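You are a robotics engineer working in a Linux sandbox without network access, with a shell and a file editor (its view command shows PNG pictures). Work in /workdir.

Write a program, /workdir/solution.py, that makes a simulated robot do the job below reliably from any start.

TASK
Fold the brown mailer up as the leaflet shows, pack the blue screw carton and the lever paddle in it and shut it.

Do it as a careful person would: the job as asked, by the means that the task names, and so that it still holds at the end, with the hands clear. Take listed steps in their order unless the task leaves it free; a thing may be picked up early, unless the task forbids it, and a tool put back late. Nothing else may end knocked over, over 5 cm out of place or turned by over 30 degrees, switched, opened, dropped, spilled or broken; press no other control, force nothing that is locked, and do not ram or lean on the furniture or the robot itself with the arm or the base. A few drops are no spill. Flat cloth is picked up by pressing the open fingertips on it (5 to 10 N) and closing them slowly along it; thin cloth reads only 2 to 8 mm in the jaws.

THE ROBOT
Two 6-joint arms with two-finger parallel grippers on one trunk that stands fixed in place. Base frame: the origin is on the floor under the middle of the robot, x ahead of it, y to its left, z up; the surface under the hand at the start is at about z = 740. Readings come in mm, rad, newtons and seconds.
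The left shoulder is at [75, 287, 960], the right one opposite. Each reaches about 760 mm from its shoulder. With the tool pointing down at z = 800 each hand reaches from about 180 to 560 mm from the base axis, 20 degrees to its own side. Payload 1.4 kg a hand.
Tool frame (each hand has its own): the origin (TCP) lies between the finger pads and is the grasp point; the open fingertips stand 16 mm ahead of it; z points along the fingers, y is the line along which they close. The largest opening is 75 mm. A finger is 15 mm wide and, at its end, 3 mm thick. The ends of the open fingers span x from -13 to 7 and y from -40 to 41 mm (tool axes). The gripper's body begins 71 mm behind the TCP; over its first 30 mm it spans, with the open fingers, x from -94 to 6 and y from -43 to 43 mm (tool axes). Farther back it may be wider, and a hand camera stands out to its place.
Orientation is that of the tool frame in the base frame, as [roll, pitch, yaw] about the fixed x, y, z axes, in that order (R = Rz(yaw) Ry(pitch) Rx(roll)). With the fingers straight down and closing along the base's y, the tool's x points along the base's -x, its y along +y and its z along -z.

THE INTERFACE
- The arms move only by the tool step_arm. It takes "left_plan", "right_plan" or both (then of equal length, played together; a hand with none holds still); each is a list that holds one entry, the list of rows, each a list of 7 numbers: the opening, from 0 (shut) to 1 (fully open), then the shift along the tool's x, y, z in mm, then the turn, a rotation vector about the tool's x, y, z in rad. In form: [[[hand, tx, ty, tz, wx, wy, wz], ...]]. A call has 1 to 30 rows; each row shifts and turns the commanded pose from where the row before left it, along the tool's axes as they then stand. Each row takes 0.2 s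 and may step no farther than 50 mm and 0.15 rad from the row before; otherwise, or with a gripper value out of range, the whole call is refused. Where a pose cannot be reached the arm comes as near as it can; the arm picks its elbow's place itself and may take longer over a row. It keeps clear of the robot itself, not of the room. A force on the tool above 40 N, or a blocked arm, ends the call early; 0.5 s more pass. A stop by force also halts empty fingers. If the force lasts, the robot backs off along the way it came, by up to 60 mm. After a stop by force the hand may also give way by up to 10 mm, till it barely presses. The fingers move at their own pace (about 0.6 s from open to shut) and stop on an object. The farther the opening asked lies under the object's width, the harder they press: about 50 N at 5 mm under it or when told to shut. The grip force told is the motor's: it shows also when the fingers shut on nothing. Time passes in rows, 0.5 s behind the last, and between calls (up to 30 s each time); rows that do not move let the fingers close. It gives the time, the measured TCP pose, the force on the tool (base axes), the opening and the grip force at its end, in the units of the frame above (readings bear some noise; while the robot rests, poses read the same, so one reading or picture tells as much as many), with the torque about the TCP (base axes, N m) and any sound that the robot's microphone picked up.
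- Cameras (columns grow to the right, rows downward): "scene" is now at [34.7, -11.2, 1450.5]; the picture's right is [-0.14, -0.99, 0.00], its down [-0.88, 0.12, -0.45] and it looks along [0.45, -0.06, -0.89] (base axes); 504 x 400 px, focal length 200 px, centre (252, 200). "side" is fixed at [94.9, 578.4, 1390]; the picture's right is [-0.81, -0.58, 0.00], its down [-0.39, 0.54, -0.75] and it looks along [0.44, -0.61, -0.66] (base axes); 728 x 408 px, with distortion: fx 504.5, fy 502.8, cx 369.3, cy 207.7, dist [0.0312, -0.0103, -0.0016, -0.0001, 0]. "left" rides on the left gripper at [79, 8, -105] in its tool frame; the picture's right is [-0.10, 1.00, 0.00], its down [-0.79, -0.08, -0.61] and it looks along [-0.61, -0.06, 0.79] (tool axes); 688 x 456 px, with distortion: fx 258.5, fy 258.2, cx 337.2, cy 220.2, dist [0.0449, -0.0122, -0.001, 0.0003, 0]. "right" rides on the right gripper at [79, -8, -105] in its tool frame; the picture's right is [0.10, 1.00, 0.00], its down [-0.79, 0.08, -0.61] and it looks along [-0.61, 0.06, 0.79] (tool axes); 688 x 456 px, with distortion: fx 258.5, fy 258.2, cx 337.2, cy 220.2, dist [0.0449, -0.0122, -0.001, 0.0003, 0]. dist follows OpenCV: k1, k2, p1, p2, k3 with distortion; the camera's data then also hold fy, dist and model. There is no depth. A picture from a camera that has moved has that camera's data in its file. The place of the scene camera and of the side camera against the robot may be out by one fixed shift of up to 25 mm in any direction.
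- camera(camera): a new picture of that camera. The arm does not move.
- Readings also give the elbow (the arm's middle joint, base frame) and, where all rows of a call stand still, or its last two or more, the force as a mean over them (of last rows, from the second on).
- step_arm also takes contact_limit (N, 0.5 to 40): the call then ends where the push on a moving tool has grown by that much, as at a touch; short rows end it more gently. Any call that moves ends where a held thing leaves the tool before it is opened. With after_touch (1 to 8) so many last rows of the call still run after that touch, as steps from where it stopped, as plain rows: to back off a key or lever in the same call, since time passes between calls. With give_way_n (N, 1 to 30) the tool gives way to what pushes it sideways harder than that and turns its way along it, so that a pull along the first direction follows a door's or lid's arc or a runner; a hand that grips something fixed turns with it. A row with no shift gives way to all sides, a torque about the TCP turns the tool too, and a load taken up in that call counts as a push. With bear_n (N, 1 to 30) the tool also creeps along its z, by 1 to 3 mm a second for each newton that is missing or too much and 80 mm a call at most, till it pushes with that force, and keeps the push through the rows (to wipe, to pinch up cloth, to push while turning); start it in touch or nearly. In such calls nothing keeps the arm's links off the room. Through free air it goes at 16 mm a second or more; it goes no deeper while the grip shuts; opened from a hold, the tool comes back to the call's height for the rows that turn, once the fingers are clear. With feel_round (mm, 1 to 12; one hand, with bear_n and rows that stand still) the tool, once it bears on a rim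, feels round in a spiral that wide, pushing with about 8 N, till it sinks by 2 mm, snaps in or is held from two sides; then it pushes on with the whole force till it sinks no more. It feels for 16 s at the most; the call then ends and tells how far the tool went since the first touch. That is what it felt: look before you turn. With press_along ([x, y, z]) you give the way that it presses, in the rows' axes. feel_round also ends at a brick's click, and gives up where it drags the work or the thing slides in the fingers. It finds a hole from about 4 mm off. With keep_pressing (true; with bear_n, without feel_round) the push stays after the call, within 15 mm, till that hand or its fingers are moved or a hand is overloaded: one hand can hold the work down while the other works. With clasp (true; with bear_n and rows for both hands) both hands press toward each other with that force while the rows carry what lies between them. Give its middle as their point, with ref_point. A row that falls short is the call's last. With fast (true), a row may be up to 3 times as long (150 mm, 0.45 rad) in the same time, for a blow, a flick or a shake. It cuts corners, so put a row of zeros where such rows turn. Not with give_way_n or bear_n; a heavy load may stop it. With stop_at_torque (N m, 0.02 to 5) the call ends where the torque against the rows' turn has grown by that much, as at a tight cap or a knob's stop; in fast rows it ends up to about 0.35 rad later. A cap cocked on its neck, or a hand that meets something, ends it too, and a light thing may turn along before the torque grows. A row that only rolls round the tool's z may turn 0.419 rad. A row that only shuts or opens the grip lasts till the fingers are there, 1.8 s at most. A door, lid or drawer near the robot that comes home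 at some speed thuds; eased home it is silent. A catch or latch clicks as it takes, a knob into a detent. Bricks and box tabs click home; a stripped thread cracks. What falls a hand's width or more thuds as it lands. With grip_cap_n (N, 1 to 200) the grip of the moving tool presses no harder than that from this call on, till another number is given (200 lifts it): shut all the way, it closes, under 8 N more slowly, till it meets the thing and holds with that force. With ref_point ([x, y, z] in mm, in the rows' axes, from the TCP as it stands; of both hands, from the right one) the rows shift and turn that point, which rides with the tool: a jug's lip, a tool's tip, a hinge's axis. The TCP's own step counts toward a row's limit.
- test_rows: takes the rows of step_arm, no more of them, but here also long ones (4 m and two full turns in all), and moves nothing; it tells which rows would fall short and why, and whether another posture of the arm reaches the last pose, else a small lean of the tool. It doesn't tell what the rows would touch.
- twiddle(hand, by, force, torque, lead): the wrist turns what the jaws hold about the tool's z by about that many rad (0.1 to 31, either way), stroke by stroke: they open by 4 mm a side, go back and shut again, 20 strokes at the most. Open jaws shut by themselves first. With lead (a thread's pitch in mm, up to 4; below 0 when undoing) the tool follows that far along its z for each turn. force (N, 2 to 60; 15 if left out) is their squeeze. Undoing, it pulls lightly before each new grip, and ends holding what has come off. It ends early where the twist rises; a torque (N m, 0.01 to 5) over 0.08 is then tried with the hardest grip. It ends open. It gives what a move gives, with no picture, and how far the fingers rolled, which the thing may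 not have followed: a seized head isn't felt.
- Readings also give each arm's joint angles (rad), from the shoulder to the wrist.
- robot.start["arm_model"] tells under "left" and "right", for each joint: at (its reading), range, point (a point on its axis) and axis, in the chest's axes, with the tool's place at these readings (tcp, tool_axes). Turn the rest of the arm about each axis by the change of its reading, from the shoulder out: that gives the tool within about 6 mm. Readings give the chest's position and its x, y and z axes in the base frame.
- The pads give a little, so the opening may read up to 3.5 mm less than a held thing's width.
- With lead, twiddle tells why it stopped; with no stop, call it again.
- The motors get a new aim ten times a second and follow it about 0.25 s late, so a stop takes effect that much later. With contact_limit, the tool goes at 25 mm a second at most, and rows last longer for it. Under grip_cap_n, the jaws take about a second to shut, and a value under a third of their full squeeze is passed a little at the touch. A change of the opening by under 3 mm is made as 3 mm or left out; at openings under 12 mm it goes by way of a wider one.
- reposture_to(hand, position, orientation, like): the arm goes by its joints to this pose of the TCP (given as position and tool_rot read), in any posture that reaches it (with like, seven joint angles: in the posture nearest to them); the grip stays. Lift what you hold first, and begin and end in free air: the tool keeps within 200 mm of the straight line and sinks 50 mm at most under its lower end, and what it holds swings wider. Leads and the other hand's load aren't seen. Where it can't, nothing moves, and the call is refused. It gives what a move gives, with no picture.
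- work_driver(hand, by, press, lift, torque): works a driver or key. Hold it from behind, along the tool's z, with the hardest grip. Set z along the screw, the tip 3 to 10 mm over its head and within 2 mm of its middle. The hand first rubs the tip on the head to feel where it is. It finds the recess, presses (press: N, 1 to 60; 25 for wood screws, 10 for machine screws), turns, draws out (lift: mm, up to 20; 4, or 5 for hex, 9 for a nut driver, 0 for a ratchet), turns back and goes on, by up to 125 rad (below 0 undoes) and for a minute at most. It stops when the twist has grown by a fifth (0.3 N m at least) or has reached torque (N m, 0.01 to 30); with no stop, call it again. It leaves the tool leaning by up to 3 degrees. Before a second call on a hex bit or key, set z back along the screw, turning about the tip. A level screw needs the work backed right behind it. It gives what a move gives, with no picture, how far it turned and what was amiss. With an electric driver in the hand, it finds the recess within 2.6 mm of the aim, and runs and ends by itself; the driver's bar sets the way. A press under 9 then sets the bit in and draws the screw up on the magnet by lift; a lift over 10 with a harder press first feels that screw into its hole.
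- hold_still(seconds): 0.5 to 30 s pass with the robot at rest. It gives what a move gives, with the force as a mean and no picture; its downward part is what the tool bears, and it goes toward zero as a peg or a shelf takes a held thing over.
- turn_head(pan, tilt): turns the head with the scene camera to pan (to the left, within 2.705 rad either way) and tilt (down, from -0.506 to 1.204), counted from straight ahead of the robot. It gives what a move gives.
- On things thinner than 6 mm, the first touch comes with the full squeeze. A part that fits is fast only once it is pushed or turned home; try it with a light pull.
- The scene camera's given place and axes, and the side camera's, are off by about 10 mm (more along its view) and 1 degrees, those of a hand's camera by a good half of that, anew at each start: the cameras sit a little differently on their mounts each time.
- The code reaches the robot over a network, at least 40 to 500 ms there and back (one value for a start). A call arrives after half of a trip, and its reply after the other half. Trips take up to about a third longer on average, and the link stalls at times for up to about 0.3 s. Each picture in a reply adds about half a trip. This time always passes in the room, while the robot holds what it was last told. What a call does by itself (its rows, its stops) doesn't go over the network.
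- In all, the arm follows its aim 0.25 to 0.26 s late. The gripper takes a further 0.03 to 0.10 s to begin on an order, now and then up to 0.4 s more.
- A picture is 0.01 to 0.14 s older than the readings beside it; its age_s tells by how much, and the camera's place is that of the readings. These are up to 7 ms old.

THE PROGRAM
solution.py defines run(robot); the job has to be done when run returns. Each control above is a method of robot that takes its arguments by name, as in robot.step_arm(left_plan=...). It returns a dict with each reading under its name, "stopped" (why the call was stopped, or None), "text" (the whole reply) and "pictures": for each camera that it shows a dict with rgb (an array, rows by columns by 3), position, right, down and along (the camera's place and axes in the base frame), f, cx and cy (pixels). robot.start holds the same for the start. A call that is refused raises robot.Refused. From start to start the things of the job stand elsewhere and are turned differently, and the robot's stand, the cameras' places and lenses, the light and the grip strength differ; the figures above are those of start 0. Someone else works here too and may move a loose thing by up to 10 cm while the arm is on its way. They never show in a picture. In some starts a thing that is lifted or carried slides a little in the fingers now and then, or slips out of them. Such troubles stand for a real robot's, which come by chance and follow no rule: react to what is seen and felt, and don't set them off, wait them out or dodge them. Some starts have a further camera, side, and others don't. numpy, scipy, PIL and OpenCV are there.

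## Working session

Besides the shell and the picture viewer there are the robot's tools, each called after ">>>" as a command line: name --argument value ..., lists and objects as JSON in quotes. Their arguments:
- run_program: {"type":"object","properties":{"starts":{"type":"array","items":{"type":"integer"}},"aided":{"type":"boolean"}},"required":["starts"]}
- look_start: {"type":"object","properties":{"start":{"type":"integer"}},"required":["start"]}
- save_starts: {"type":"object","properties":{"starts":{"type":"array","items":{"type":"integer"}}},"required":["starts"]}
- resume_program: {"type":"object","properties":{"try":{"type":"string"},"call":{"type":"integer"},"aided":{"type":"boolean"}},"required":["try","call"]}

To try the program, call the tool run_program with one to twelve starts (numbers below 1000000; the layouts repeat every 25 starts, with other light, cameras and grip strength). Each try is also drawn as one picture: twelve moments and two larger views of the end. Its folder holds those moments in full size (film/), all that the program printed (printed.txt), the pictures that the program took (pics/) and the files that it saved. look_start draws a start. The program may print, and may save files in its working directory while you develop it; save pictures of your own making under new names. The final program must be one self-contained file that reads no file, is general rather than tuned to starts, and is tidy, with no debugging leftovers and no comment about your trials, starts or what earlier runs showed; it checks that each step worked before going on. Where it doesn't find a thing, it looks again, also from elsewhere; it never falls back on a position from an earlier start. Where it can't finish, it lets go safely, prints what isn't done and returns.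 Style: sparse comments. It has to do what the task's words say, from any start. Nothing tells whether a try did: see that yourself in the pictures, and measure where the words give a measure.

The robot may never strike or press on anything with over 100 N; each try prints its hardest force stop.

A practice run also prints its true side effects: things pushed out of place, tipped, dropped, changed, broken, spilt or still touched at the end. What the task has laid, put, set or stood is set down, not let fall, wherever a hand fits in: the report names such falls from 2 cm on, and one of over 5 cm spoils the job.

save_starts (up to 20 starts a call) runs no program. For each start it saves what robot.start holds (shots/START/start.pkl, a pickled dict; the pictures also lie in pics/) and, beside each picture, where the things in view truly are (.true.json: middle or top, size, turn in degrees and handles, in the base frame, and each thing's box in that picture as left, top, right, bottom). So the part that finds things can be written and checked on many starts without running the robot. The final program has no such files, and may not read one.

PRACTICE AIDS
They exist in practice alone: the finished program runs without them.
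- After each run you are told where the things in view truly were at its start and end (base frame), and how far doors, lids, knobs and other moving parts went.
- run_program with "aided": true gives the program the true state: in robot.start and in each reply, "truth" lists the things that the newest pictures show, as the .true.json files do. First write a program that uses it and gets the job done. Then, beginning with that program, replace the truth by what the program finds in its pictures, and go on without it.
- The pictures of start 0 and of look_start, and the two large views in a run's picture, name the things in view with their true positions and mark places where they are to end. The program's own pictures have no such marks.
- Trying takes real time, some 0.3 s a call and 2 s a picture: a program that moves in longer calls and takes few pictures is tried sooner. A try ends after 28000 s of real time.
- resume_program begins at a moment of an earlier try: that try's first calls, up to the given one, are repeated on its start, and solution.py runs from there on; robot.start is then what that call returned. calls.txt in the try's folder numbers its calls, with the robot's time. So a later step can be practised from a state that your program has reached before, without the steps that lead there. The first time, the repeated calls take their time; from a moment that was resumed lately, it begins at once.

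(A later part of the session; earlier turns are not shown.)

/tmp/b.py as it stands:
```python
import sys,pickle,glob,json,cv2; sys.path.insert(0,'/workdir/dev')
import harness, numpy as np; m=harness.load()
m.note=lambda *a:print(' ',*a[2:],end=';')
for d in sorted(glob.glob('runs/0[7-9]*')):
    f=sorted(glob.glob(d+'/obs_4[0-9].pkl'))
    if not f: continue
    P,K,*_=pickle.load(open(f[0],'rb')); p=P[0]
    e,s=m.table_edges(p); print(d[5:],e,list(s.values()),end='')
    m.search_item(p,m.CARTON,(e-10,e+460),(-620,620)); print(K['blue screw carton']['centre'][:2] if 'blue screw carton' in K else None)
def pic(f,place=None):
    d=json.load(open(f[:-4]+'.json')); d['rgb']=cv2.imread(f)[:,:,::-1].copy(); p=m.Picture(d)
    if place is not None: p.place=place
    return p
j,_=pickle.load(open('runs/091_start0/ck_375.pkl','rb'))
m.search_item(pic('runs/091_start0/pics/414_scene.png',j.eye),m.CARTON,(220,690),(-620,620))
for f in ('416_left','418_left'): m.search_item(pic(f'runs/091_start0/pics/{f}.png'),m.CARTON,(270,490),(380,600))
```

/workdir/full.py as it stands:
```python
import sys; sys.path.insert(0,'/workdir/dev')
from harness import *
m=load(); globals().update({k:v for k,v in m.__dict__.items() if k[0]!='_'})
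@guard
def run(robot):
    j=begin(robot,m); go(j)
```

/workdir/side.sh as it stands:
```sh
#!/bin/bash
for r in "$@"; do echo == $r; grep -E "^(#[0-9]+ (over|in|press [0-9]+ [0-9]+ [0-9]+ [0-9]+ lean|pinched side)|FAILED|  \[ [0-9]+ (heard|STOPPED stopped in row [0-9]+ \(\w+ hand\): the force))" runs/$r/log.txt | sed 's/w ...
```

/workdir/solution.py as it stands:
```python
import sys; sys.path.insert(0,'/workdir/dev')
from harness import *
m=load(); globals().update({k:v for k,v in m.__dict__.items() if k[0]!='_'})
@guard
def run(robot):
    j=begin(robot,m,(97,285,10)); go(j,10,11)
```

>>> resume_program --try "097_start10" --call 285 --aided true

```text
start 10: the program ran to its end; ended at 728 s after 111 calls; force stops 0; side effects: none; picture: runs/099_start10/film.png
truly, at the start (base frame, mm): brown mailer middle [544.0, -71.0, 741.0], turned 136.0 degrees; blue screw carton middle [516.0, 201.0, 750.0], turned 173.0 degrees; brown mailer inside top [541.0, -74.0, 743.0], turned 136.0 degrees; lever paddle middle [454.0, -538.0, 748.0], turned -157.0 degrees; brown mailer tuck flap middle [363.0, -258.0, 741.0], turned to -0.0 degrees (shut 90.0, open 0.0); brown mailer left lid wing middle [497.0, -272.0, 741.0], turned to 0.0 degrees (shut 90.0, open 0.0)
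truly, at the end (base frame, mm): brown mailer middle [390.0, -2.0, 741.0], turned -90.0 degrees; blue screw carton middle [398.0, 399.0, 750.0], turned 179.0 degrees; brown mailer inside top [394.0, -2.0, 743.0], turned -90.0 degrees; lever paddle middle [454.0, -538.0, 748.0], turned -157.0 degrees; brown mailer left lid wing middle [465.0, 103.0, 859.0], turned to 1.2 degrees (shut 90.0, open 0.0); brown mailer left wall top middle [390.0, 88.0, 807.0], turned to 86.7 degrees (shut 90.0, open 0.0); brown mailer left front ear middle [358.0, 88.0, 773.0], turned to 89.5 degrees (shut 90.0, open 0.0); brown mailer right lid wing middle [466.0, -109.0, 858.0], turned to -1.4 degrees (shut 90.0, open 0.0); brown mailer right wall top middle [389.0, -93.0, 807.0], turned to 84.7 degrees (shut 90.0, open 0.0); brown mailer left outer wall middle [390.0, 91.0, 774.0], turned to 89.6 degrees (shut 90.0, open 0.0); brown mailer right front ear middle [357.0, -92.0, 773.0], turned to 89.5 degrees (shut 90.0, open 0.0); brown mailer left inner wall middle [390.0, 84.0, 775.0], turned to 92.6 degrees (shut 90.0, open 0.0); brown mailer right outer wall middle [389.0, -96.0, 774.0], turned to 89.6 degrees (shut 90.0, open 0.0); brown mailer left back ear middle [422.0, 88.0, 773.0], turned to 89.5 degrees (shut 90.0, open 0.0); brown mailer right inner wall middle [389.0, -89.0, 775.0], turned to 94.6 degrees (shut 90.0, open 0.0); brown mailer right back ear middle [421.0, -93.0, 773.0], turned to 89.5 degrees (shut 90.0, open 0.0)
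truly, parts that move: brown mailer tuck flap turns from 90 (shut) to 0 (open) degrees: -0 at the start, -0 to 21.3 on the way, 21.3 at the end; brown mailer left lid wing turns from 90 (shut) to 0 (open) degrees: 0 at the start, 0 to 1.3 on the way, 1.2 at the end; brown mailer left inner wall turns from 90 (shut) to 0 (open) degrees: -0 at the start, -0 to 107 on the way, 92.6 at the end; brown mailer right inner wall turns from 90 (shut) to 0 (open) degrees: 0 at the start, 0 to 123.2 on the way, 94.6 at the end; brown mailer right wall top turns from 90 (shut) to 0 (open) degrees: -0.1 at the start, -0.5 to 86.3 on the way, 84.7 at the end; brown mailer left wall top turns from 90 (shut) to 0 (open) degrees: 0 at the start, 0 to 99.1 on the way, 86.7 at the end; brown mailer right outer wall turns from 90 (shut) to 0 (open) degrees: 0 at the start, -0.1 to 90.4 on the way, 89.6 at the end; brown mailer right front ear turns from 90 (shut) to 0 (open) degrees: 83.7 at the start, 83.7 to 90.2 on the way, 89.5 at the end
```

```bash
cd /workdir; ./side.sh 099_start10; python b.py 1
```

```text
== 099_start10
#329 over  Rbe=90 Rfe=90 Rinner=77 Rwing=-2 Router=90 Rrim=15 | tip -19 26 66 off -6 -4 0 F -7 9 -6 o50 g0
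#330 in  Rinner=123 | tip -16 29 25 off -0 -4 1 F -3 0 -18 o50 g0
#331 press 12 2 0 0 lean -23   | tip -18 28 24 off -1 -1 2 F -4 2 -23 o50 g0
#332 press 18 7 0 4 lean -20  Rrim=18 | tip -17 28 23 off -1 -0 2 F -14 7 -23 o50 g1
#333 press 20 12 0 4 lean -18  Rinner=79 Rrim=65 | tip -21 27 20 off -6 -1 1 F -16 6 -23 o50 g2
#334 press 20 13 0 2 lean -16  Rinner=76 Rrim=67 | tip -21 28 20 off 1 1 3 F -21 9 -28 o50 g4
#335 press 20 13 0 0 lean -16   | tip -21 28 20 off 3 0 3 F -22 7 -32 o51 g4
#338 pinched side wall | box -0 2 1 | back=89 Rinner=120 Rrim=60 | tip 89 32 25 off -1 1 -2 F 9 -10 9 o8 g34
#339 press 8 0 0 0 lean -1   | tip -4 31 21 off 0 -2 -0 F 1 3 -15 o8 g34
#340 press 16 2 2 0 lean -1   | tip -4 28 18 off -0 -2 0 F -0 5 -24 o8 g34
#341 press 23 5 3 0 lean -2   | tip -5 26 15 off -1 -3 -1 F -2 6 -29 o8 g34
  [ 342 heard : click, click ]
#343 pinched side wall  Lbe=78 Lfe=84 Rinner=95 Rrim=86 | tip 90 30 17 off -0 -1 -2 F -3 8 -3 o8 g53
#344 press 23 5 3 0 lean -1   | tip -3 25 10 off 0 -5 -3 F -3 6 -30 o9 g6
#351 pinched side wall  front=89 | tip 88 2 31 off -1 2 1 F -3 0 -6 o9 g27
#376 over  Lbe=90 Lfe=90 Linner=41 Louter=90 Lrim=51 | tip -18 -25 64 off -5 5 -1 F -8 -9 -7 o50 g0
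#377 in  Linner=45 Lrim=98 | tip -12 -22 18 off 4 11 -6 F -4 -4 -17 o50 g1
#378 press 12 2 0 0 lean -22   | tip -13 -21 17 off -1 1 2 F -8 -8 -26 o50 g1
#379 press 18 7 0 4 lean -19   | tip -12 -19 15 off -1 1 2 F -19 -11 -27 o50 g2
#380 press 20 12 0 4 lean -17  Linner=49 | tip -12 -20 16 off -2 -1 4 F -25 -11 -29 o51 g5
#381 press 20 13 0 2 lean -15   | tip -11 -19 15 off 2 0 2 F -26 -11 -30 o52 g7
#382 press 20 13 0 0 lean -15   | tip -11 -20 16 off 3 -1 3 F -24 -9 -34 o52 g7
#388 pinched side wall  back=87 Linner=107 Lrim=73 | tip -90 30 24 off 0 -1 4 F -5 -4 5 o8 g53
  [ 389 heard : click, click ]
#389 press 8 0 0 0 lean -1  Linner=99 Lrim=81 | tip -2 -30 17 off 1 1 -3 F -1 -3 -13 o10 g5
#390 press 23 5 3 0 lean -1  back=89 Linner=94 Lrim=86 | tip -1 -25 11 off 2 5 -4 F -2 -4 -30 o9 g4
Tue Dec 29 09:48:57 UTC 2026
099_start10 [10@648 86 94 90] [11@727 87 93 90 85]
```

```bash
cd /workdir; cp full.py solution.py
```

```text
(no output)
```

>>> run_program --starts '[15,16,17,18,19,20]' --aided true

```text
start 15: the program ran to its end; ended at 853 s after 470 calls; force stops 3, the hardest at 40 N; side effects: none; picture: runs/100_start15/film.png
truly, at the start (base frame, mm): brown mailer middle [395.0, 48.0, 741.0], turned -56.0 degrees; blue screw carton middle [311.0, 351.0, 750.0], turned -17.0 degrees; brown mailer inside top [398.0, 50.0, 743.0], turned -56.0 degrees; lever paddle middle [519.0, -405.0, 748.0], turned 100.0 degrees; brown mailer left outer wall middle [323.0, 152.0, 741.0], turned to -0.0 degrees (shut 90.0, open 0.0); brown mailer left front ear middle [257.0, 93.0, 741.0], turned to -0.0 degrees (shut 90.0, open 0.0); brown mailer left wall top middle [303.0, 182.0, 741.0], turned to 0.0 degrees (shut 90.0, open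 0.0); brown mailer left inner wall middle [283.0, 211.0, 741.0], turned to 0.0 degrees (shut 90.0, open 0.0); brown mailer left back ear middle [402.0, 193.0, 741.0], turned to 0.0 degrees (shut 90.0, open 0.0); brown mailer front wall middle [321.0, -2.0, 741.0], turned to 0.0 degrees (shut 90.0, open 0.0); brown mailer back wall middle [468.0, 99.0, 741.0], turned to -0.0 degrees (shut 90.0, open 0.0); brown mailer left lid wing middle [480.0, 235.0, 741.0], turned to 0.0 degrees (shut 90.0, open 0.0); brown mailer right front ear middle [387.0, -96.0, 741.0], turned to -0.0 degrees (shut 90.0, open 0.0); brown mailer lid middle [540.0, 148.0, 741.0], turned to -0.0 degrees (shut 90.0, open 0.0); brown mailer right outer wall middle [466.0, -56.0, 741.0], turned to -0.0 degrees (shut 90.0, open 0.0); brown mailer right back ear middle [532.0, 3.0, 741.0], turned to 0.0 degrees (shut 90.0, open 0.0)
truly, at the end (base frame, mm): brown mailer middle [462.0, 24.0, 741.0], turned -84.0 degrees; blue screw carton middle [458.0, 56.0, 753.0], turned 6.0 degrees; brown mailer inside top [466.0, 24.0, 743.0], turned -84.0 degrees; lever paddle middle [467.0, -13.0, 751.0], turned -174.0 degrees; brown mailer left wall top middle [452.0, 114.0, 807.0], turned to 89.7 degrees (shut 90.0, open 0.0); brown mailer left front ear middle [421.0, 110.0, 773.0], turned to 89.5 degrees (shut 90.0, open 0.0); brown mailer left outer wall middle [452.0, 117.0, 774.0], turned to 89.6 degrees (shut 90.0, open 0.0); brown mailer left inner wall middle [453.0, 110.0, 775.0], turned to 89.7 degrees (shut 90.0, open 0.0); brown mailer left lid wing middle [455.0, 100.0, 781.0], turned to 103.2 degrees (shut 90.0, open 0.0)
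truly, parts that move: brown mailer left outer wall turns from 90 (shut) to 0 (open) degrees: -0 at the start, -0.1 to 90.7 on the way, 89.6 at the end; brown mailer left front ear turns from 90 (shut) to 0 (open) degrees: -0 at the start, -67.1 to 154.8 on the way, 89.5 at the end; brown mailer left wall top turns from 90 (shut) to 0 (open) degrees: 0 at the start, -0.1 to 89.9 on the way, 89.7 at the end; brown mailer left inner wall turns from 90 (shut) to 0 (open) degrees: 0 at the start, 0 to 108.2 on the way, 89.7 at the end; brown mailer left back ear turns from 90 (shut) to 0 (open) degrees: 0 at the start, -32.7 to 169.6 on the way, 89.5 at the end; brown mailer front wall turns from 90 (shut) to 0 (open) degrees: 0 at the start, 0 to 157.7 on the way, 89.3 at the end; brown mailer back wall turns from 90 (shut) to 0 (open) degrees: -0 at the start, -0 to 148.3 on the way, 90.9 at the end; brown mailer left lid wing turns from 90 (shut) to 0 (open) degrees: 0 at the start, -1.2 to 172 on the way, 103.2 at the end

start 16: the program ran to its end; ended at 935 s after 498 calls; force stops 0; side effects: none; picture: runs/100_start16/film.png
truly, at the start (base frame, mm): brown mailer middle [402.0, -59.0, 741.0], turned -64.0 degrees; blue screw carton middle [438.0, 294.0, 750.0], turned 100.0 degrees; brown mailer inside top [406.0, -57.0, 743.0], turned -64.0 degrees; lever paddle middle [338.0, -378.0, 748.0], turned 148.0 degrees; brown mailer left inner wall middle [315.0, 118.0, 741.0], turned to 0.0 degrees (shut 90.0, open 0.0); brown mailer right front ear middle [375.0, -201.0, 741.0], turned to -0.0 degrees (shut 90.0, open 0.0); brown mailer left wall top middle [330.0, 86.0, 741.0], turned to 0.0 degrees (shut 90.0, open 0.0)
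truly, at the end (base frame, mm): brown mailer middle [481.0, -7.0, 741.0], turned -84.0 degrees; blue screw carton middle [476.0, 24.0, 753.0], turned -174.0 degrees; brown mailer inside top [485.0, -7.0, 743.0], turned -84.0 degrees; brown mailer right front ear middle [460.0, -100.0, 773.0], turned to 89.5 degrees (shut 90.0, open 0.0); brown mailer left wall top middle [471.0, 83.0, 807.0], turned to 81.5 degrees (shut 90.0, open 0.0)
truly, parts that move: brown mailer left inner wall turns from 90 (shut) to 0 (open) degrees: 0 at the start, 0 to 130.3 on the way, 97.8 at the end; brown mailer right front ear turns from 90 (shut) to 0 (open) degrees: -0 at the start, -63.4 to 156.2 on the way, 89.5 at the end; brown mailer left wall top turns from 90 (shut) to 0 (open) degrees: 0 at the start, -0.2 to 82.3 on the way, 81.5 at the end; brown mailer right inner wall turns from 90 (shut) to 0 (open) degrees: 0 at the start, 0 to 125.4 on the way, 91.9 at the end; brown mailer right wall top turns from 90 (shut) to 0 (open) degrees: 0 at the start, -1.5 to 90.4 on the way, 87.5 at the end; brown mailer right outer wall turns from 90 (shut) to 0 (open) degrees: -0 at the start, -0.1 to 90.5 on the way, 89.6 at the end; brown mailer front wall turns from 90 (shut) to 0 (open) degrees: 0 at the start, 0 to 158.7 on the way, 89.3 at the end; brown mailer left back ear turns from 90 (shut) to 0 (open) degrees: 0 at the start, -27.9 to 172 on the way, 89.5 at the end

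start 17: the program ran to its end; ended at 843 s after 467 calls; force stops 0; side effects: none; picture: runs/100_start17/film.png
truly, at the start (base frame, mm): brown mailer middle [357.0, -41.0, 741.0], turned -51.0 degrees; blue screw carton middle [348.0, 232.0, 750.0], turned 166.0 degrees; brown mailer inside top [360.0, -39.0, 743.0], turned -51.0 degrees; lever paddle middle [270.0, -320.0, 748.0], turned 40.0 degrees; brown mailer right front ear middle [361.0, -186.0, 741.0], turned to -0.0 degrees (shut 90.0, open 0.0); brown mailer right outer wall middle [436.0, -139.0, 741.0], turned to -0.0 degrees (shut 90.0, open 0.0); brown mailer front wall middle [288.0, -97.0, 741.0], turned to 0.0 degrees (shut 90.0, open 0.0); brown mailer right wall top middle [459.0, -167.0, 741.0], turned to 0.0 degrees (shut 90.0, open 0.0); brown mailer right inner wall middle [481.0, -194.0, 741.0], turned to 0.0 degrees (shut 90.0, open 0.0); brown mailer right back ear middle [497.0, -75.0, 741.0], turned to 0.0 degrees (shut 90.0, open 0.0); brown mailer back wall middle [426.0, 15.0, 741.0], turned to -0.0 degrees (shut 90.0, open 0.0); brown mailer left front ear middle [216.0, -7.0, 741.0], turned to -0.0 degrees (shut 90.0, open 0.0); brown mailer left outer wall middle [277.0, 57.0, 741.0], turned to -0.0 degrees (shut 90.0, open 0.0); brown mailer right lid wing middle [561.0, -12.0, 741.0], turned to 0.0 degrees (shut 90.0, open 0.0); brown mailer left wall top middle [254.0, 85.0, 741.0], turned to 0.0 degrees (shut 90.0, open 0.0); brown mailer left back ear middle [352.0, 103.0, 741.0], turned to 0.0 degrees (shut 90.0, open 0.0)
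truly, at the end (base frame, mm): brown mailer middle [484.0, -19.0, 741.0], turned -86.0 degrees; blue screw carton middle [484.0, 13.0, 753.0], turned 179.0 degrees; lever paddle middle [488.0, -53.0, 751.0], turned 3.0 degrees; brown mailer right wall top middle [489.0, -109.0, 807.0], turned to 88.7 degrees (shut 90.0, open 0.0)
truly, parts that move: brown mailer right front ear turns from 90 (shut) to 0 (open) degrees: -0 at the start, -58.4 to 156 on the way, 89.5 at the end; brown mailer right outer wall turns from 90 (shut) to 0 (open) degrees: -0 at the start, -0.1 to 90.7 on the way, 89.6 at the end; brown mailer front wall turns from 90 (shut) to 0 (open) degrees: 0 at the start, 0 to 157.1 on the way, 89.3 at the end; brown mailer right wall top turns from 90 (shut) to 0 (open) degrees: 0 at the start, 0 to 90.5 on the way, 88.7 at the end; brown mailer right inner wall turns from 90 (shut) to 0 (open) degrees: 0 at the start, 0 to 118.7 on the way, 90.7 at the end; brown mailer right back ear turns from 90 (shut) to 0 (open) degrees: 0 at the start, -28.5 to 168 on the way, 89.5 at the end; brown mailer back wall turns from 90 (shut) to 0 (open) degrees: -0 at the start, -0 to 147.3 on the way, 90.9 at the end; brown mailer left front ear turns from 90 (shut) to 0 (open) degrees: -0 at the start, -65.2 to 153.6 on the way, 89.5 at the end

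start 18: the program ran to its end; ended at 918 s after 452 calls; force stops 2, the hardest at 42 N; side effects: none; picture: runs/100_start18/film.png
truly, at the start (base frame, mm): brown mailer middle [464.0, 69.0, 741.0], turned -78.0 degrees; blue screw carton middle [563.0, 434.0, 750.0], turned 68.0 degrees; brown mailer inside top [468.0, 70.0, 743.0], turned -78.0 degrees; lever paddle middle [475.0, -302.0, 748.0], turned -13.0 degrees; brown mailer left front ear middle [355.0, 164.0, 741.0], turned to -0.0 degrees (shut 90.0, open 0.0); brown mailer left wall top middle [431.0, 228.0, 741.0], turned to 0.0 degrees (shut 90.0, open 0.0); brown mailer left outer wall middle [438.0, 193.0, 741.0], turned to -0.0 degrees (shut 90.0, open 0.0); brown mailer left inner wall middle [424.0, 262.0, 741.0], turned to 0.0 degrees (shut 90.0, open 0.0); brown mailer front wall middle [377.0, 51.0, 741.0], turned to 0.0 degrees (shut 90.0, open 0.0); brown mailer left back ear middle [527.0, 200.0, 741.0], turned to 0.0 degrees (shut 90.0, open 0.0); brown mailer back wall middle [551.0, 87.0, 741.0], turned to -0.0 degrees (shut 90.0, open 0.0); brown mailer right front ear middle [401.0, -61.0, 741.0], turned to -0.0 degrees (shut 90.0, open 0.0); brown mailer left lid wing middle [615.0, 209.0, 741.0], turned to 0.0 degrees (shut 90.0, open 0.0); brown mailer right outer wall middle [489.0, -54.0, 741.0], turned to -0.0 degrees (shut 90.0, open 0.0); brown mailer lid middle [637.0, 105.0, 741.0], turned to -0.0 degrees (shut 90.0, open 0.0); brown mailer right back ear middle [573.0, -26.0, 741.0], turned to 0.0 degrees (shut 90.0, open 0.0)
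truly, at the end (base frame, mm): brown mailer middle [374.0, 5.0, 741.0], turned -88.0 degrees; blue screw carton middle [563.0, 434.0, 750.0], turned 68.0 degrees; brown mailer inside top [378.0, 6.0, 743.0], turned -88.0 degrees; lever paddle middle [384.0, -454.0, 748.0], turned 0.0 degrees; brown mailer left wall top middle [368.0, 146.0, 788.0], turned to 58.5 degrees (shut 90.0, open 0.0); brown mailer left inner wall middle [369.0, 118.0, 808.0], turned to 48.6 degrees (shut 90.0, open 0.0); brown mailer left lid wing middle [453.0, 115.0, 856.0], turned to 1.2 degrees (shut 90.0, open 0.0); brown mailer left outer wall middle [369.0, 123.0, 763.0], turned to 41.8 degrees (shut 90.0, open 0.0); brown mailer left front ear middle [338.0, 96.0, 773.0], turned to 84.0 degrees (shut 90.0, open 0.0); brown mailer right wall top middle [378.0, -85.0, 807.0], turned to 83.9 degrees (shut 90.0, open 0.0); brown mailer right lid wing middle [463.0, -97.0, 856.0], turned to 0.1 degrees (shut 90.0, open 0.0); brown mailer right front ear middle [346.0, -86.0, 773.0], turned to 89.5 degrees (shut 90.0, open 0.0); brown mailer right outer wall middle [378.0, -88.0, 774.0], turned to 89.6 degrees (shut 90.0, open 0.0); brown mailer left back ear middle [403.0, 97.0, 774.0], turned to 88.5 degrees (shut 90.0, open 0.0); brown mailer right inner wall middle [378.0, -81.0, 775.0], turned to 95.4 degrees (shut 90.0, open 0.0); brown mailer right back ear middle [411.0, -83.0, 774.0], turned to 89.5 degrees (shut 90.0, open 0.0)
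truly, parts that move: brown mailer left front ear turns from 90 (shut) to 0 (open) degrees: -0 at the start, -68.5 to 152.4 on the way, 84 at the end; brown mailer left wall top turns from 90 (shut) to 0 (open) degrees: 0 at the start, -0.4 to 99.2 on the way, 58.5 at the end; brown mailer left outer wall turns from 90 (shut) to 0 (open) degrees: -0 at the start, -0.5 to 90.5 on the way, 41.8 at the end; brown mailer left inner wall turns from 90 (shut) to 0 (open) degrees: 0 at the start, 0 to 88.9 on the way, 48.6 at the end; brown mailer front wall turns from 90 (shut) to 0 (open) degrees: 0 at the start, 0 to 158.1 on the way, 88.4 at the end; brown mailer left back ear turns from 90 (shut) to 0 (open) degrees: 0 at the start, -41.3 to 169.8 on the way, 88.5 at the end; brown mailer back wall turns from 90 (shut) to 0 (open) degrees: -0 at the start, -0 to 150.5 on the way, 87.6 at the end; brown mailer right front ear turns from 90 (shut) to 0 (open) degrees: -0 at the start, -62.2 to 156.3 on the way, 89.5 at the end

start 19: the program ran to its end; ended at 225 s after 113 calls; force stops 0; side effects: spares is still touched; picture: runs/100_start19/film.png
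truly, at the start (base frame, mm): brown mailer middle [338.0, -75.0, 741.0], turned -67.0 degrees; blue screw carton middle [257.0, 211.0, 750.0], turned -113.0 degrees; brown mailer inside top [342.0, -73.0, 743.0], turned -67.0 degrees; lever paddle middle [513.0, -335.0, 748.0], turned -167.0 degrees; brown mailer left wall top middle [274.0, 74.0, 741.0], turned to 0.0 degrees (shut 90.0, open 0.0); brown mailer left inner wall middle [260.0, 106.0, 741.0], turned to 0.0 degrees (shut 90.0, open 0.0); brown mailer left back ear middle [373.0, 66.0, 741.0], turned to 0.0 degrees (shut 90.0, open 0.0); brown mailer left outer wall middle [288.0, 41.0, 741.0], turned to -0.0 degrees (shut 90.0, open 0.0); brown mailer left lid wing middle [458.0, 93.0, 741.0], turned to 0.0 degrees (shut 90.0, open 0.0); brown mailer left front ear middle [212.0, -4.0, 741.0], turned to -0.0 degrees (shut 90.0, open 0.0); brown mailer back wall middle [420.0, -39.0, 741.0], turned to -0.0 degrees (shut 90.0, open 0.0); brown mailer lid middle [500.0, -4.0, 741.0], turned to -0.0 degrees (shut 90.0, open 0.0); brown mailer front wall middle [257.0, -110.0, 741.0], turned to 0.0 degrees (shut 90.0, open 0.0); brown mailer tuck flap middle [577.0, 29.0, 741.0], turned to -0.0 degrees (shut 90.0, open 0.0); brown mailer right back ear middle [464.0, -145.0, 741.0], turned to 0.0 degrees (shut 90.0, open 0.0); brown mailer right outer wall middle [388.0, -190.0, 741.0], turned to -0.0 degrees (shut 90.0, open 0.0)
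truly, at the end (base frame, mm): brown mailer middle [334.0, -76.0, 742.0], turned -66.0 degrees; blue screw carton middle [374.0, 457.0, 750.0], turned 0.0 degrees; brown mailer inside top [338.0, -75.0, 743.0], turned -66.0 degrees; lever paddle middle [513.0, -335.0, 748.0], turned -167.0 degrees; brown mailer front wall middle [261.0, -109.0, 764.0], turned to 43.6 degrees (shut 90.0, open 0.0); brown mailer left front ear middle [215.0, -3.0, 763.0], turned to 0.0 degrees (shut 90.0, open 0.0); brown mailer left outer wall middle [283.0, 39.0, 742.0], turned to 0.0 degrees (shut 90.0, open 0.0); brown mailer left wall top middle [268.0, 72.0, 742.0], turned to -0.0 degrees (shut 90.0, open 0.0); brown mailer left inner wall middle [254.0, 104.0, 742.0], turned to -0.0 degrees (shut 90.0, open 0.0); brown mailer right front ear middle [308.0, -214.0, 763.0], turned to 0.0 degrees (shut 90.0, open 0.0); brown mailer left back ear middle [367.0, 64.0, 742.0], turned to 0.0 degrees (shut 90.0, open 0.0); brown mailer back wall middle [415.0, -40.0, 742.0], turned to -0.0 degrees (shut 90.0, open 0.0); brown mailer right outer wall middle [385.0, -192.0, 742.0], turned to 0.0 degrees (shut 90.0, open 0.0); brown mailer right wall top middle [400.0, -224.0, 742.0], turned to -0.0 degrees (shut 90.0, open 0.0); brown mailer right back ear middle [461.0, -146.0, 742.0], turned to 0.0 degrees (shut 90.0, open 0.0); brown mailer right inner wall middle [414.0, -257.0, 742.0], turned to -0.0 degrees (shut 90.0, open 0.0)
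truly, parts that move: brown mailer left wall top turns from 90 (shut) to 0 (open) degrees: 0 at the start, 0 to 0 on the way, -0 at the end; brown mailer left inner wall turns from 90 (shut) to 0 (open) degrees: 0 at the start, 0 to 0 on the way, -0 at the end; brown mailer left back ear turns from 90 (shut) to 0 (open) degrees: 0 at the start, 0 to 0 on the way, 0 at the end; brown mailer left outer wall turns from 90 (shut) to 0 (open) degrees: -0 at the start, -0 to -0 on the way, 0 at the end; brown mailer left lid wing turns from 90 (shut) to 0 (open) degrees: 0 at the start, 0 to 0 on the way, 0 at the end; brown mailer left front ear turns from 90 (shut) to 0 (open) degrees: -0 at the start, -0 to -0 on the way, 0 at the end; brown mailer back wall turns from 90 (shut) to 0 (open) degrees: -0 at the start, -0 to -0 on the way, -0 at the end; brown mailer lid turns from 90 (shut) to 0 (open) degrees: -0 at the start, -0 to -0 on the way, -0 at the end

start 20: the program ran to its end; ended at 950 s after 478 calls; force stops 1, the hardest at 40 N; side effects: none; picture: runs/100_start20/film.png
truly, at the start (base frame, mm): brown mailer middle [371.0, 19.0, 741.0], turned -121.0 degrees; blue screw carton middle [306.0, 284.0, 750.0], turned -162.0 degrees; brown mailer inside top [374.0, 17.0, 743.0], turned -121.0 degrees; lever paddle middle [279.0, -282.0, 748.0], turned 33.0 degrees; brown mailer right wall top middle [287.0, -120.0, 741.0], turned to 0.0 degrees (shut 90.0, open 0.0); brown mailer right outer wall middle [306.0, -89.0, 741.0], turned to -0.0 degrees (shut 90.0, open 0.0); brown mailer right inner wall middle [269.0, -150.0, 741.0], turned to 0.0 degrees (shut 90.0, open 0.0); brown mailer left front ear middle [355.0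, 162.0, 741.0], turned to -0.0 degrees (shut 90.0, open 0.0); brown mailer front wall middle [295.0, 65.0, 741.0], turned to 0.0 degrees (shut 90.0, open 0.0); brown mailer right back ear middle [386.0, -125.0, 741.0], turned to 0.0 degrees (shut 90.0, open 0.0); brown mailer right front ear middle [236.0, -34.0, 741.0], turned to -0.0 degrees (shut 90.0, open 0.0); brown mailer left outer wall middle [436.0, 127.0, 741.0], turned to -0.0 degrees (shut 90.0, open 0.0); brown mailer left wall top middle [455.0, 157.0, 741.0], turned to 0.0 degrees (shut 90.0, open 0.0); brown mailer right lid wing middle [467.0, -163.0, 741.0], turned to 0.0 degrees (shut 90.0, open 0.0); brown mailer back wall middle [447.0, -27.0, 741.0], turned to -0.0 degrees (shut 90.0, open 0.0); brown mailer left inner wall middle [473.0, 187.0, 741.0], turned to 0.0 degrees (shut 90.0, open 0.0)
truly, at the end (base frame, mm): brown mailer middle [479.0, -16.0, 741.0], turned -86.0 degrees; blue screw carton middle [478.0, 21.0, 753.0], turned -173.0 degrees; brown mailer inside top [483.0, -16.0, 743.0], turned -86.0 degrees; lever paddle middle [488.0, -49.0, 751.0], turned -4.0 degrees; brown mailer right front ear middle [454.0, -108.0, 773.0], turned to 89.5 degrees (shut 90.0, open 0.0); brown mailer right wall top middle [485.0, -106.0, 807.0], turned to 88.1 degrees (shut 90.0, open 0.0)
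truly, parts that move: brown mailer right wall top turns from 90 (shut) to 0 (open) degrees: 0 at the start, 0 to 90.1 on the way, 88.1 at the end; brown mailer right outer wall turns from 90 (shut) to 0 (open) degrees: -0 at the start, -0.1 to 90.4 on the way, 89.6 at the end; brown mailer right inner wall turns from 90 (shut) to 0 (open) degrees: 0 at the start, 0 to 116.1 on the way, 91.3 at the end; brown mailer left front ear turns from 90 (shut) to 0 (open) degrees: -0 at the start, -61.3 to 152.2 on the way, 89.5 at the end; brown mailer front wall turns from 90 (shut) to 0 (open) degrees: 0 at the start, 0 to 158.1 on the way, 89.3 at the end; brown mailer right back ear turns from 90 (shut) to 0 (open) degrees: 0 at the start, -44.6 to 164.4 on the way, 89.5 at the end; brown mailer right front ear turns from 90 (shut) to 0 (open) degrees: -0 at the start, -68.2 to 155.5 on the way, 89.5 at the end; brown mailer left outer wall turns from 90 (shut) to 0 (open) degrees: -0 at the start, -0.1 to 90.6 on the way, 89.6 at the end
```

```bash
cd /workdir; python b.py 6
```

```text
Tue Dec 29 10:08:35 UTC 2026
100_start19 
  FAILED move the screw carton aside the hand has lost its load
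 [0.0@166 x2] 
  FAILED lift the front wall left hand out of reach, approached as far as the arm can: row 1 (row 1: the arm would meet the robot's body; short by 48.0 

100_start17 [2@164 46] [3@185 46] [4@209 29] [5@250 81 -22] [6@290 90 81] [7@318 89 74] [8@389 90 81 67 84] [9@460 88 83 64 85] [10@571 90 90 90] [11@648 90 90 90 89] [12@678] [13@708] [14@802 172 103 68 42] [15@843 92 88 103 103]
100_start15 [2@146 47 F1] [3@171 47] [4@199 27] [5@240 82 -22] [6@284 91 82] [7@313 88 74] [8@381 88 84 70 79] [9@445 85 84 61 85] [10@557 84 96 90 F1] [11@637 90 90 90 82 F1] [12@674] [13@711] [14@811 172 103 66 43] [15@853 92 88 103 103]
100_start18 [2@193 46 F1] [3@215 47] [4@245 29] [5@290 83 -24] [6@331 92 83] [7@360 90 79] [8@438 88 82 74 83] [9@511 87 83 63 86] [10@630 88 92 90] 
  FAILED roll the left side the jaws missed the side wall
 
  FAILED roll the left side the jaws missed the side wall
 
  FAILED roll the left side the jaws missed the side wall
 
  FAILED roll the left side the jaws missed the side wall
 
  FAILED roll the left side the jaws missed the side wall
 
  ~~~~~~~~^^^^^^^
  File "/workdir/dev/p5_job.py", line 809, in ensure
  raise Failed(f"could not {what}")
  prog.Failed: could not roll the left side

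100_start20 [2@185 46] [3@208 46] [4@238 29] [5@284 84 -24] [6@327 92 84] [7@357 89 80] [8@434 92 81 74 88] [9@509 86 83 67 88] [10@632 89 90 90] [11@721 89 91 90 88 F1] [12@758] [13@794] [14@902 172 103 69 42] [15@950 92 88 103 103]
100_start16 [2@152 45] [3@174 46] [4@202 24] [5@245 81 -21] [6@296 92 80] [7@326 90 74] [8@401 90 81 67 81] [9@469 88 83 63 90] [10@584 89 90 90] 
  FAILED roll the left side the jaws missed the side wall
 [11@723 82 98 90 88 x2] [12@754] [13@789] [14@890 172 103 69 41] [15@935 92 88 103 103]
```

```bash
cd /workdir; python b.py 100_18 11-11 170 | head -62; python b.py 100_16 11-11 170 | head -32
```

```text
== roll the left side call 309 t 630.1
#312 pinched side wall | box -5 -0 -1 | front=88 | tip 86 5 32 off -3 5 2 F -0 -3 -6 o9 g30
#313 slid | box -2 -4 -0 |  | tip 88 3 32 off -2 3 2 F -6 3 -6 o9 g30
#317 obs err [-0.1  0.2] 0.6 moved [-2.6 -3.8] 0.3 share 57  | 
#319 obs err [0.2 0.2] 0.6 moved [ 0.3 -0.1] -0.0 share 76  | 
squeeze -2.5 67.9
#328 stroke | box -0 -0 -1 | Linner=28 Lrim=3 | tip 24 -1 20 off -6 -1 2 F -15 -11 -29 o66 g8
squeeze -2.5 65.8
#331 stroke | box -0 -0 -1 | Linner=41 | tip 25 -1 21 off -4 -1 2 F -11 -6 -29 o63 g10
#334 obs err [-0.2  0.2] 0.6 moved [-0.4  0. ] 0.0 share 78 Linner:12/15 | Linner=15
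#337 over | box 0 -0 -1 | back=87 Lbe=90 Lfe=90 Linner=49 Louter=90 Lrim=35 | tip -16 -28 66 off -4 2 0 F -11 -13 -9 o50 g1
#338 in | box 0 -0 -1 | Linner=56 Lrim=98 | tip -6 -19 8 off 10 14 -15 F -4 -3 -12 o50 g1
#339 press 12 2 0 0 lean -19 | box 0 -0 -1 |  | tip -5 -18 7 off 1 1 2 F -6 -7 -23 o50 g0
#340 press 18 7 0 4 lean -17 | box 2 -0 0 |  | tip -6 -16 4 off -3 2 1 F -17 -14 -25 o50 g2
#341 press 20 12 0 4 lean -14 | box 5 -1 1 | Linner=60 | tip -9 -15 3 off -4 1 3 F -21 -15 -28 o51 g4
  [ 342 STOP row 3 (left hand): the force on the tool passed its limit a forces before [-9.5, 18.0, 26.2] [0.7, -2.0, 18.3] after [0.7, -0.1, 0.3] [0.2, -1.9, 1.5] ]
#346 press 20 13 0 2 lean -14 | box 6 -1 1 |  | tip -10 -17 5 off -0 -1 4 F -23 -13 -25 o51 g4
#347 press 20 13 0 0 lean -15 | box 10 -0 1 |  | tip -16 -18 6 off -4 -2 4 F -23 -9 -32 o51 g5
#349 pinched side wall | box 25 10 0 tilt 5 | Lbe=94 Lfe=94 Linner=89 Lrim=78 | tip -66 31 23 off 24 -0 12 F 0 3 2 o42 g52
FAILED roll the left side the jaws missed the side wall
#355 obs err [0.9 0.6] 0.3 moved [22.2  7.1] -0.3 share 96 Louter:54/52 Lfe:82/85 lid:-28/-24 Lrim:44/59 Lbe:91/88 tuck flap:27/21 Linner:76/49 | Lbe=88 Lfe=85 Linner=49 
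== roll the left side call 355 t 714.2
#358 pinched side wall | box -3 -1 -0 |  | tip 88 -0 28 off -2 -0 -2 F 0 -1 -4 o9 g33
#359 slid | box -0 -3 -0 tilt 1 |  | tip 90 -3 28 off 0 -3 -2 F -2 -0 -5 o9 g33
#363 obs err [-0.  -0.2] 0.4 moved [-0.5 -2.3] -0.9 share 80  | 
#366 over | box 0 -1 -0 | Linner=52 Lrim=66 | tip -21 -38 76 off -9 -8 11 F -7 -9 -7 o50 g0
#367 in | box -1 4 -2 | Lwing=-7 | tip -22 -67 71 off -6 -34 48 F -6 -6 -19 o50 g0
#368 press 12 2 0 0 lean -32 | box -1 4 -2 |  | tip -23 -68 72 off 0 -1 4 F -5 -5 -18 o50 g0
#369 press 18 7 0 4 lean -28 | box -1 4 -3 |  | tip -24 -67 69 off -3 1 1 F -10 -11 -18 o50 g0
#370 press 20 12 0 4 lean -24 | box -1 4 -3 | Lbe=90 | tip -27 -67 67 off -3 0 1 F -14 -11 -21 o50 g1
#371 press 20 13 0 2 lean -20 | box -1 4 -3 | Lbe=93 | tip -29 -67 65 off 0 -0 1 F -15 -10 -23 o51 g2
#372 press 20 13 0 0 lean -16 | box -1 4 -3 | Lbe=97 | tip -30 -68 65 off 1 -1 2 F -15 -10 -22 o51 g3
#374 pinched side wall | box -0 1 -1 | Lbe=88 Lfe=83 Linner=55 Louter=39 | tip -81 33 75 off 10 2 6 F -10 -6 5 o0 g40
FAILED roll the left side the jaws missed the side wall
#380 obs err [ 0.2 -0.1] 0.4 moved [0.2 1.1] -0.9 share 96 Louter:43/41 Lfe:82/83 lid:-30/-24 Lrim:55/58 Lbe:91/88 tuck flap:27/21 Linner:59/49 | Linner=49 Louter=41 Lrim
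== roll the left side call 380 t 767.4
#383 pinched side wall | box -3 -0 -0 | Rinner=94 | tip 88 1 31 off -2 1 1 F -2 0 -6 o9 g27
#387 obs err [0.9 0.5] 0.0 moved [-2.3  0.5] -0.4 share 79  | 
#390 over | box -1 -0 -0 | Linner=54 Louter=44 Lrim=67 | tip -17 -38 74 off -4 -8 8 F -6 -7 -7 o50 g0
#391 in | box -1 1 -1 | Linner=50 Lwing=-5 Lrim=71 | tip -19 -67 69 off -3 -34 46 F -5 -5 -20 o50 g0
#392 press 12 2 0 0 lean -29 | box -1 1 -1 |  | tip -18 -67 69 off 1 0 2 F -4 -4 -19 o50 g0
#393 press 18 7 0 4 lean -24 | box -1 1 -1 | Lbe=86 | tip -18 -65 64 off -1 2 -1 F -10 -10 -19 o50 g0
#394 press 20 12 0 4 lean -19 | box -1 1 -1 | Louter=42 Lrim=72 | tip -19 -65 61 off -2 0 1 F -14 -11 -21 o51 g2
#395 press 20 13 0 2 lean -16 | box 1 3 -2 | Lbe=89 lid=-29 | tip -23 -68 62 off -2 -3 4 F -16 -8 -21 o50 g0
#396 press 20 13 0 0 lean -13 | box 1 3 -2 | back=85 Lbe=92 Lwing=6 | tip -24 -69 62 off 1 -1 3 F -18 -10 -23 o50 g0
#398 pinched side wall | box 2 -6 3 | back=87 Lbe=88 Linner=56 Louter=40 Lrim=66 | tip -82 35 73 off 9 4 6 F -9 -8 6 o0 g36
FAILED roll the left side the jaws missed the side wall
#404 obs err [0.5 0.7] 0.6 moved [ 2.8 -4.7] 2.6 share 97 Louter:47/44 Lfe:82/84 lid:-29/-25 Lrim:52/58 Lbe:91/88 tuck flap:26/21 Linner:64/49 | Linner=49 Louter=44 Lrim=
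== roll the left side call 404 t 817.4
#407 pinched side wall | box -5 -2 0 |  | tip 86 -1 29 off -4 -1 -1 F 1 0 -4 o9 g24
#411 obs err [0.6 0.3] -0.3 moved [-4.  -1.3] 0.2 share 79  | 
#414 over | box -1 -0 0 | Linner=54 Lrim=66 | tip -20 -38 75 off -7 -8 10 F -7 -6 -7 o50 g0
#415 in | box -1 3 -2 | Linner=51 Lwing=-8 Lrim=69 | tip -20 -66 70 off -4 -33 46 F -5 -5 -21 o50 g0
#416 press 12 2 0 0 lean -30 | box -1 3 -3 |  | tip -20 -68 71 off 1 -2 4 F -4 -2 -16 o50 g0
#417 press 18 7 0 4 lean -27 | box -1 4 -3 |  | tip -21 -66 67 off -2 2 -0 F -10 -10 -18 o50 g0
#418 press 20 12 0 4 lean -22 | box -1 4 -3 |  | tip -24 -66 63 off -2 1 -0 F -13 -10 -21 o50 g1
#419 press 20 13 0 2 lean -17 | box -1 4 -3 | Lbe=92 | tip -26 -66 62 off -0 -0 1 F -14 -8 -22 o50 g3
#420 press 20 13 0 0 lean -14 | box -1 4 -3 | Lbe=101 Louter=47 | tip -28 -68 63 off 0 -2 4 F -15 -9 -23 o51 g4
#422 pinched side wall | box 0 -0 -1 | Lbe=88 Linner=56 Louter=37 Lrim=66 | tip -83 34 74 off 8 3 6 F -8 -6 5 o0 g39
FAILED roll the left side the jaws missed the side wall
#428 obs err [0.5 1. ] 0.5 moved [ 0.9 -0.4] -0.2 share 96 Louter:43/41 Lfe:82/84 lid:-29/-25 Lrim:55/58 Lbe:91/88 tuck flap:26/21 Linner:60/49 | Linner=49 Louter=41 Lrim
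== roll the left side call 428 t 867.8
== roll the left side call 291 t 583.9
#294 pinched side wall | box -0 -0 1 | front=88 | tip 90 -3 26 off 0 -3 -4 F 1 1 -5 o9 g25
#295 slid | box -1 -3 1 |  | tip 88 -5 26 off -2 -5 -4 F -0 1 -5 o9 g25
#299 obs err [-0.8  1.1] -0.3 moved [-1.9 -2.2] 0.4 share 56  | 
#301 obs err [-0.1  0.7] -0.5 moved [ 0.7 -0.4] -0.3 share 73  | 
squeeze -2.5 68.0
#307 stroke | box 0 -1 1 | Linner=28 Lrim=4 | tip 25 -4 20 off -5 -4 1 F -12 -5 -27 o67 g8
squeeze -2.5 67.0
#310 stroke | box 0 -1 1 | Linner=41 | tip 26 -4 20 off -3 -4 1 F -15 -7 -26 o64 g8
#313 obs err [0.1 0.7] -0.5 moved [ 0.2 -0. ] 0.0 share 76 Linner:13/16 | Linner=16
#316 over | box 1 0 1 | Lbe=90 Lfe=90 Linner=55 Louter=90 Lrim=27 | tip -20 -31 71 off -8 -1 6 F -11 -7 -5 o50 g0
#317 in | box 1 0 1 | Linner=128 Lrim=24 | tip -9 -22 13 off 7 11 -11 F -2 4 -10 o50 g0
#318 press 12 2 0 0 lean -22 | box 1 0 1 |  | tip -9 -19 10 off 0 3 -0 F -4 -1 -17 o50 g0
#319 press 18 7 0 4 lean -21 | box 2 -1 1 | Linner=130 Lrim=23 | tip -12 -18 8 off -5 1 2 F -18 -10 -20 o50 g2
#320 press 20 12 0 4 lean -20 | box 3 -1 1 | Lbe=93 Lfe=93 Linner=127 Lrim=26 | tip -15 -17 8 off -5 0 4 F -26 -9 -26 o51 g5
#321 press 20 13 0 2 lean -20 | box 3 0 1 |  | tip -16 -18 9 off -0 -1 4 F -27 -10 -27 o51 g6
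#322 press 20 13 0 0 lean -20 | box 3 0 1 |  | tip -16 -18 9 off 2 -0 3 F -24 -9 -31 o51 g7
#324 pinched side wall | box 14 3 1 tilt 1 | Lbe=90 Lfe=90 Linner=122 Lrim=57 | tip -92 23 13 off -1 -8 -1 F 1 -0 3 o40 g56
FAILED roll the left side the jaws missed the side wall
#330 obs err [0.1 0.9] -0.4 moved [13.9  4.3] 0.1 share 97 Louter:50/51 tuck flap:24/20 Lfe:82/85 lid:-26/-21 Lbe:91/88 Lrim:48/30 Linner:64/75 | Lbe=88 Lfe=85 Linner=75 
== roll the left side call 330 t 656.9
#333 pinched side wall | box -0 -1 0 | Rinner=92 | tip 89 -3 27 off -0 -3 -3 F 2 0 -5 o9 g37
#334 slid | box 2 -4 1 |  | tip 92 -6 27 off 3 -6 -3 F -3 2 -5 o9 g37
#338 obs err [0.1 0.9] -1.0 moved [ 2.  -3.4] -0.3 share 78  | 
#341 over | box -0 -1 1 | Lfe=88 Linner=79 Louter=79 | tip -12 -25 60 off 1 5 -6 F -10 -5 -3 o50 g0
#342 in | box 2 4 -2 | back=91 Lbe=112 Linner=104 Louter=86 Lrim=17 | tip -22 -39 40 off -6 -6 17 F -5 -2 -15 o51 g6
#343 press 12 2 0 0 lean -29 | box 2 4 -2 |  | tip -23 -38 39 off -0 1 1 F -3 1 -14 o51 g5
  [ 344 STOP row 3 (left hand): HELD; the comman forces before [-1.0, 1.2, 12.8] [2.6, 2.6, 18.8] after [-1.0, 1.2, 2.9] [-0.2, 0.5, 2.2] ]
#348 press 18 7 0 4 lean -25 | box 2 5 -2 | Lbe=90 Linner=86 Lrim=47 | tip -26 -34 28 off -5 5 -6 F -9 -3 -14 o50 g0
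#349 press 20 12 0 4 lean -22 | box 2 5 -2 | Lfe=90 Linner=74 Louter=90 Lrim=62 | tip -30 -35 27 off -5 -1 2 F -14 -7 -21 o50 g1
#350 press 20 13 0 2 lean -20 | box 2 5 -2 | Lbe=99 Lfe=97 Lrim=76 | tip -31 -35 25 off -1 -1 2 F -21 -8 -23 o51 g3
#351 press 20 13 0 0 lean -19 | box 2 5 -2 | Linner=71 | tip -31 -36 26 off 3 -1 3 F -23 -9 -30 o51 g5
```

```bash
cd /workdir; python b.py 100_19 0-2 200 | head -50; tail -22 runs/100_start19/log.txt | cut -c1-200
```

```text
== move the screw carton aside call 43 t 80.7
#50 pinched screw carton | box 0 0 0 |  | tip -293 34 4 off -0 -1 -1 F -0 3 -7 o45 g14
  [ 52 STOP row 3 (left hand): HELD; the comman forces before [1.0, -1.4, -6.4] [-0.8, 1.8, 2.0] after [0.2, 0.2, -0.1] [-0.3, 0.4, -0.2] ]
FAILED move the screw carton aside the hand has lost its load
#55 set | box 0 0 0 |  | tip -293 35 20 off -0 -0 15 F 8 4 -35 o0 g12
#63 obs err [0.1 0.1] 0.0 moved [0.1 0.1] 0.0 share 91  | 
== move the screw carton aside call 63 t 133.7
#70 pinched screw carton | box -0 -0 -0 |  | tip -291 40 4 off 0 1 -1 F 2 -2 -5 o45 g13
#74 set | box -0 -0 -0 |  | tip -475 252 5 off -0 -1 2 F -1 3 -9 o45 g14
END 0.0@166
== move the lever paddle aside call 78 t 166.4
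END 0.2@169
== move the mailer within reach call 80 t 168.7
END 0.4@169
== move the screw carton aside call 80 t 168.7
END 0.6@172
== move the lever paddle aside call 82 t 172.1
END 0.8@174
== move the mailer within reach call 84 t 174.3
END 1.0@174
== lift the front wall call 84 t 174.3
#86 obs err [-0.1  0.2] -0.0 moved [-0.2  0.1] -0.0 share 41  | 
squeeze -2.5 71.2
#92 stroke | box 0 -0 1 | front=38 | tip 26 -0 19 off -4 -0 -1 F -12 14 -28 o69 g8
squeeze -2.5 68.0
#95 stroke | box -1 -2 1 | front=63 | tip 23 -1 22 off -2 -1 -2 F -15 17 -28 o63 g7
squeeze -2.5 58.7
#98 stroke | box -0 -4 1 | front=88 | tip 21 -0 16 off -1 -0 -5 F -11 8 -26 o44 g0
  [ 100 left hand out of reach, approached as far as the arm can : row 2 (row 2: the arm would meet the robot's body; short by 24.0 mm and 0.035 rad) ]
  [ 101 left hand out of reach, approached as far as the arm can : row 1 (row 1: the arm would meet the robot's body; short by 27.0 mm and 0.017 rad) ]
  [ 102 left hand out of reach, approached as far as the arm can : row 1 (row 1: the arm would meet the robot's body; short by 48.0 mm and 0.035 rad) ]
FAILED lift the front wall left hand out of reach, approached as far as the arm can: row 1 (row 1: the arm would meet the robot's body; short by 48.0 mm and 0.035 rad)
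  [ 103 left hand out of reach, approached as far as the arm can : row 5 (row 5: the arm would meet the robot's body; short by 14.0 mm and 0.035 rad) ]
  [ 104 left hand out of reach, approached as far as the arm can : row 2 (row 2: the arm would meet the robot's body; short by 22.0 mm and 0.035 rad) ]
  [ 105 left hand out of reach, approached as far as the arm can : row 1 (row 1: the arm would meet the robot's body; short by 28.0 mm and 0.017 rad) ]
  [ 106 left hand out of reach, approached as far as the arm can : row 1 (row 1: the arm would meet the robot's body; short by 26.0 mm and 0.017 rad) ]
e, rest, chances - 1, **options)
           ~~~~~~~~~~~^^^^^^^^^^^^^^^^^^^^^^^^^^^^^^^^^^^^^^^^^^^^^^^^^^^^^^^^^^^^^^^^^^^^^^^^^^^^^^^^^^^^^^^^^^^^^^^^^^^^^^^^^^^^^^^^^^^^^^^^
  File "/workdir/dev/p1_core.py", line 357, in follow
    return self.follow({arm: self.line(arm.goal, path, 40) for arm, path in onward.items()}, None, grips, False, rest, chances - 1, **options)
           ~~~~~~~~~~~^^^^^^^^^^^^^^^^^^^^^^^^^^^^^^^^^^^^^^^^^^^^^^^^^^^^^^^^^^^^^^^^^^^^^^^^^^^^^^^^^^^^^^^^^^^^^^^^^^^^^^^^^^^^^^^^^^^^^^^^
  File "/workdir/dev/p1_core.py", line 348, in follow
    self.send(aims, grips, **options)
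    ~~~~~~~~~^^^^^^^^^^^^^^^^^^^^^^^^
  File "/workdir/dev/p1_core.py", line 313, in send
    raise Stopped(trouble, origin[-1] + 1 - i)
prog.Stopped: left hand out of reach, approached as far as the arm can: row 1 (row 1: the arm would meet the robot's body; short by 26.0 mm and 0.017 rad)

== end call 106 t 224.2

  [ 100 left hand out of reach, approached as far as the arm can : row 2 (row 2: the arm would meet the robot's body; short by 24.0 mm and 0.035 rad) ]
  [ 101 left hand out of reach, approached as far as the arm can : row 1 (row 1: the arm would meet the robot's body; short by 27.0 mm and 0.017 rad) ]
  [ 102 left hand out of reach, approached as far as the arm can : row 1 (row 1: the arm would meet the robot's body; short by 48.0 mm and 0.035 rad) ]
FAILED lift the front wall left hand out of reach, approached as far as the arm can: row 1 (row 1: the arm would meet the robot's body; short by 48.0 mm and 0.035 rad)
  [ 103 left hand out of reach, approached as far as the arm can : row 5 (row 5: the arm would meet the robot's body; short by 14.0 mm and 0.035 rad) ]
  [ 104 left hand out of reach, approached as far as the arm can : row 2 (row 2: the arm would meet the robot's body; short by 22.0 mm and 0.035 rad) ]
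  [ 105 left hand out of reach, approached as far as the arm can : row 1 (row 1: the arm would meet the robot's body; short by 28.0 mm and 0.017 rad) ]
  [ 106 left hand out of reach, approached as far as the arm can : row 1 (row 1: the arm would meet the robot's body; short by 26.0 mm and 0.017 rad) ]
e, rest, chances - 1, **options)
           ~~~~~~~~~~~^^^^^^^^^^^^^^^^^^^^^^^^^^^^^^^^^^^^^^^^^^^^^^^^^^^^^^^^^^^^^^^^^^^^^^^^^^^^^^^^^^^^^^^^^^^^^^^^^^^^^^^^^^^^^^^^^^^^^^^^
  File "/workdir/dev/p1_core.py", line 357, in follow
    return self.follow({arm: self.line(arm.goal, path, 40) for arm, path in onward.items()}, None, grips, False, rest, chances - 1, **options)
           ~~~~~~~~~~~^^^^^^^^^^^^^^^^^^^^^^^^^^^^^^^^^^^^^^^^^^^^^^^^^^^^^^^^^^^^^^^^^^^^^^^^^^^^^^^^^^^^^^^^^^^^^^^^^^^^^^^^^^^^^^^^^^^^^^^^
  File "/workdir/dev/p1_core.py", line 348, in follow
    self.send(aims, grips, **options)
    ~~~~~~~~~^^^^^^^^^^^^^^^^^^^^^^^^
  File "/workdir/dev/p1_core.py", line 313, in send
    raise Stopped(trouble, origin[-1] + 1 - i)
prog.Stopped: left hand out of reach, approached as far as the arm can: row 1 (row 1: the arm would meet the robot's body; short by 26.0 mm and 0.017 rad)

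== end call 106 t 224.2
real s 192.6 {'step_arm': array([ 74., 134., 223.]), 'turn_head': array([1., 1., 2.]), 'camera': array([31., 25.,  0.])}
```

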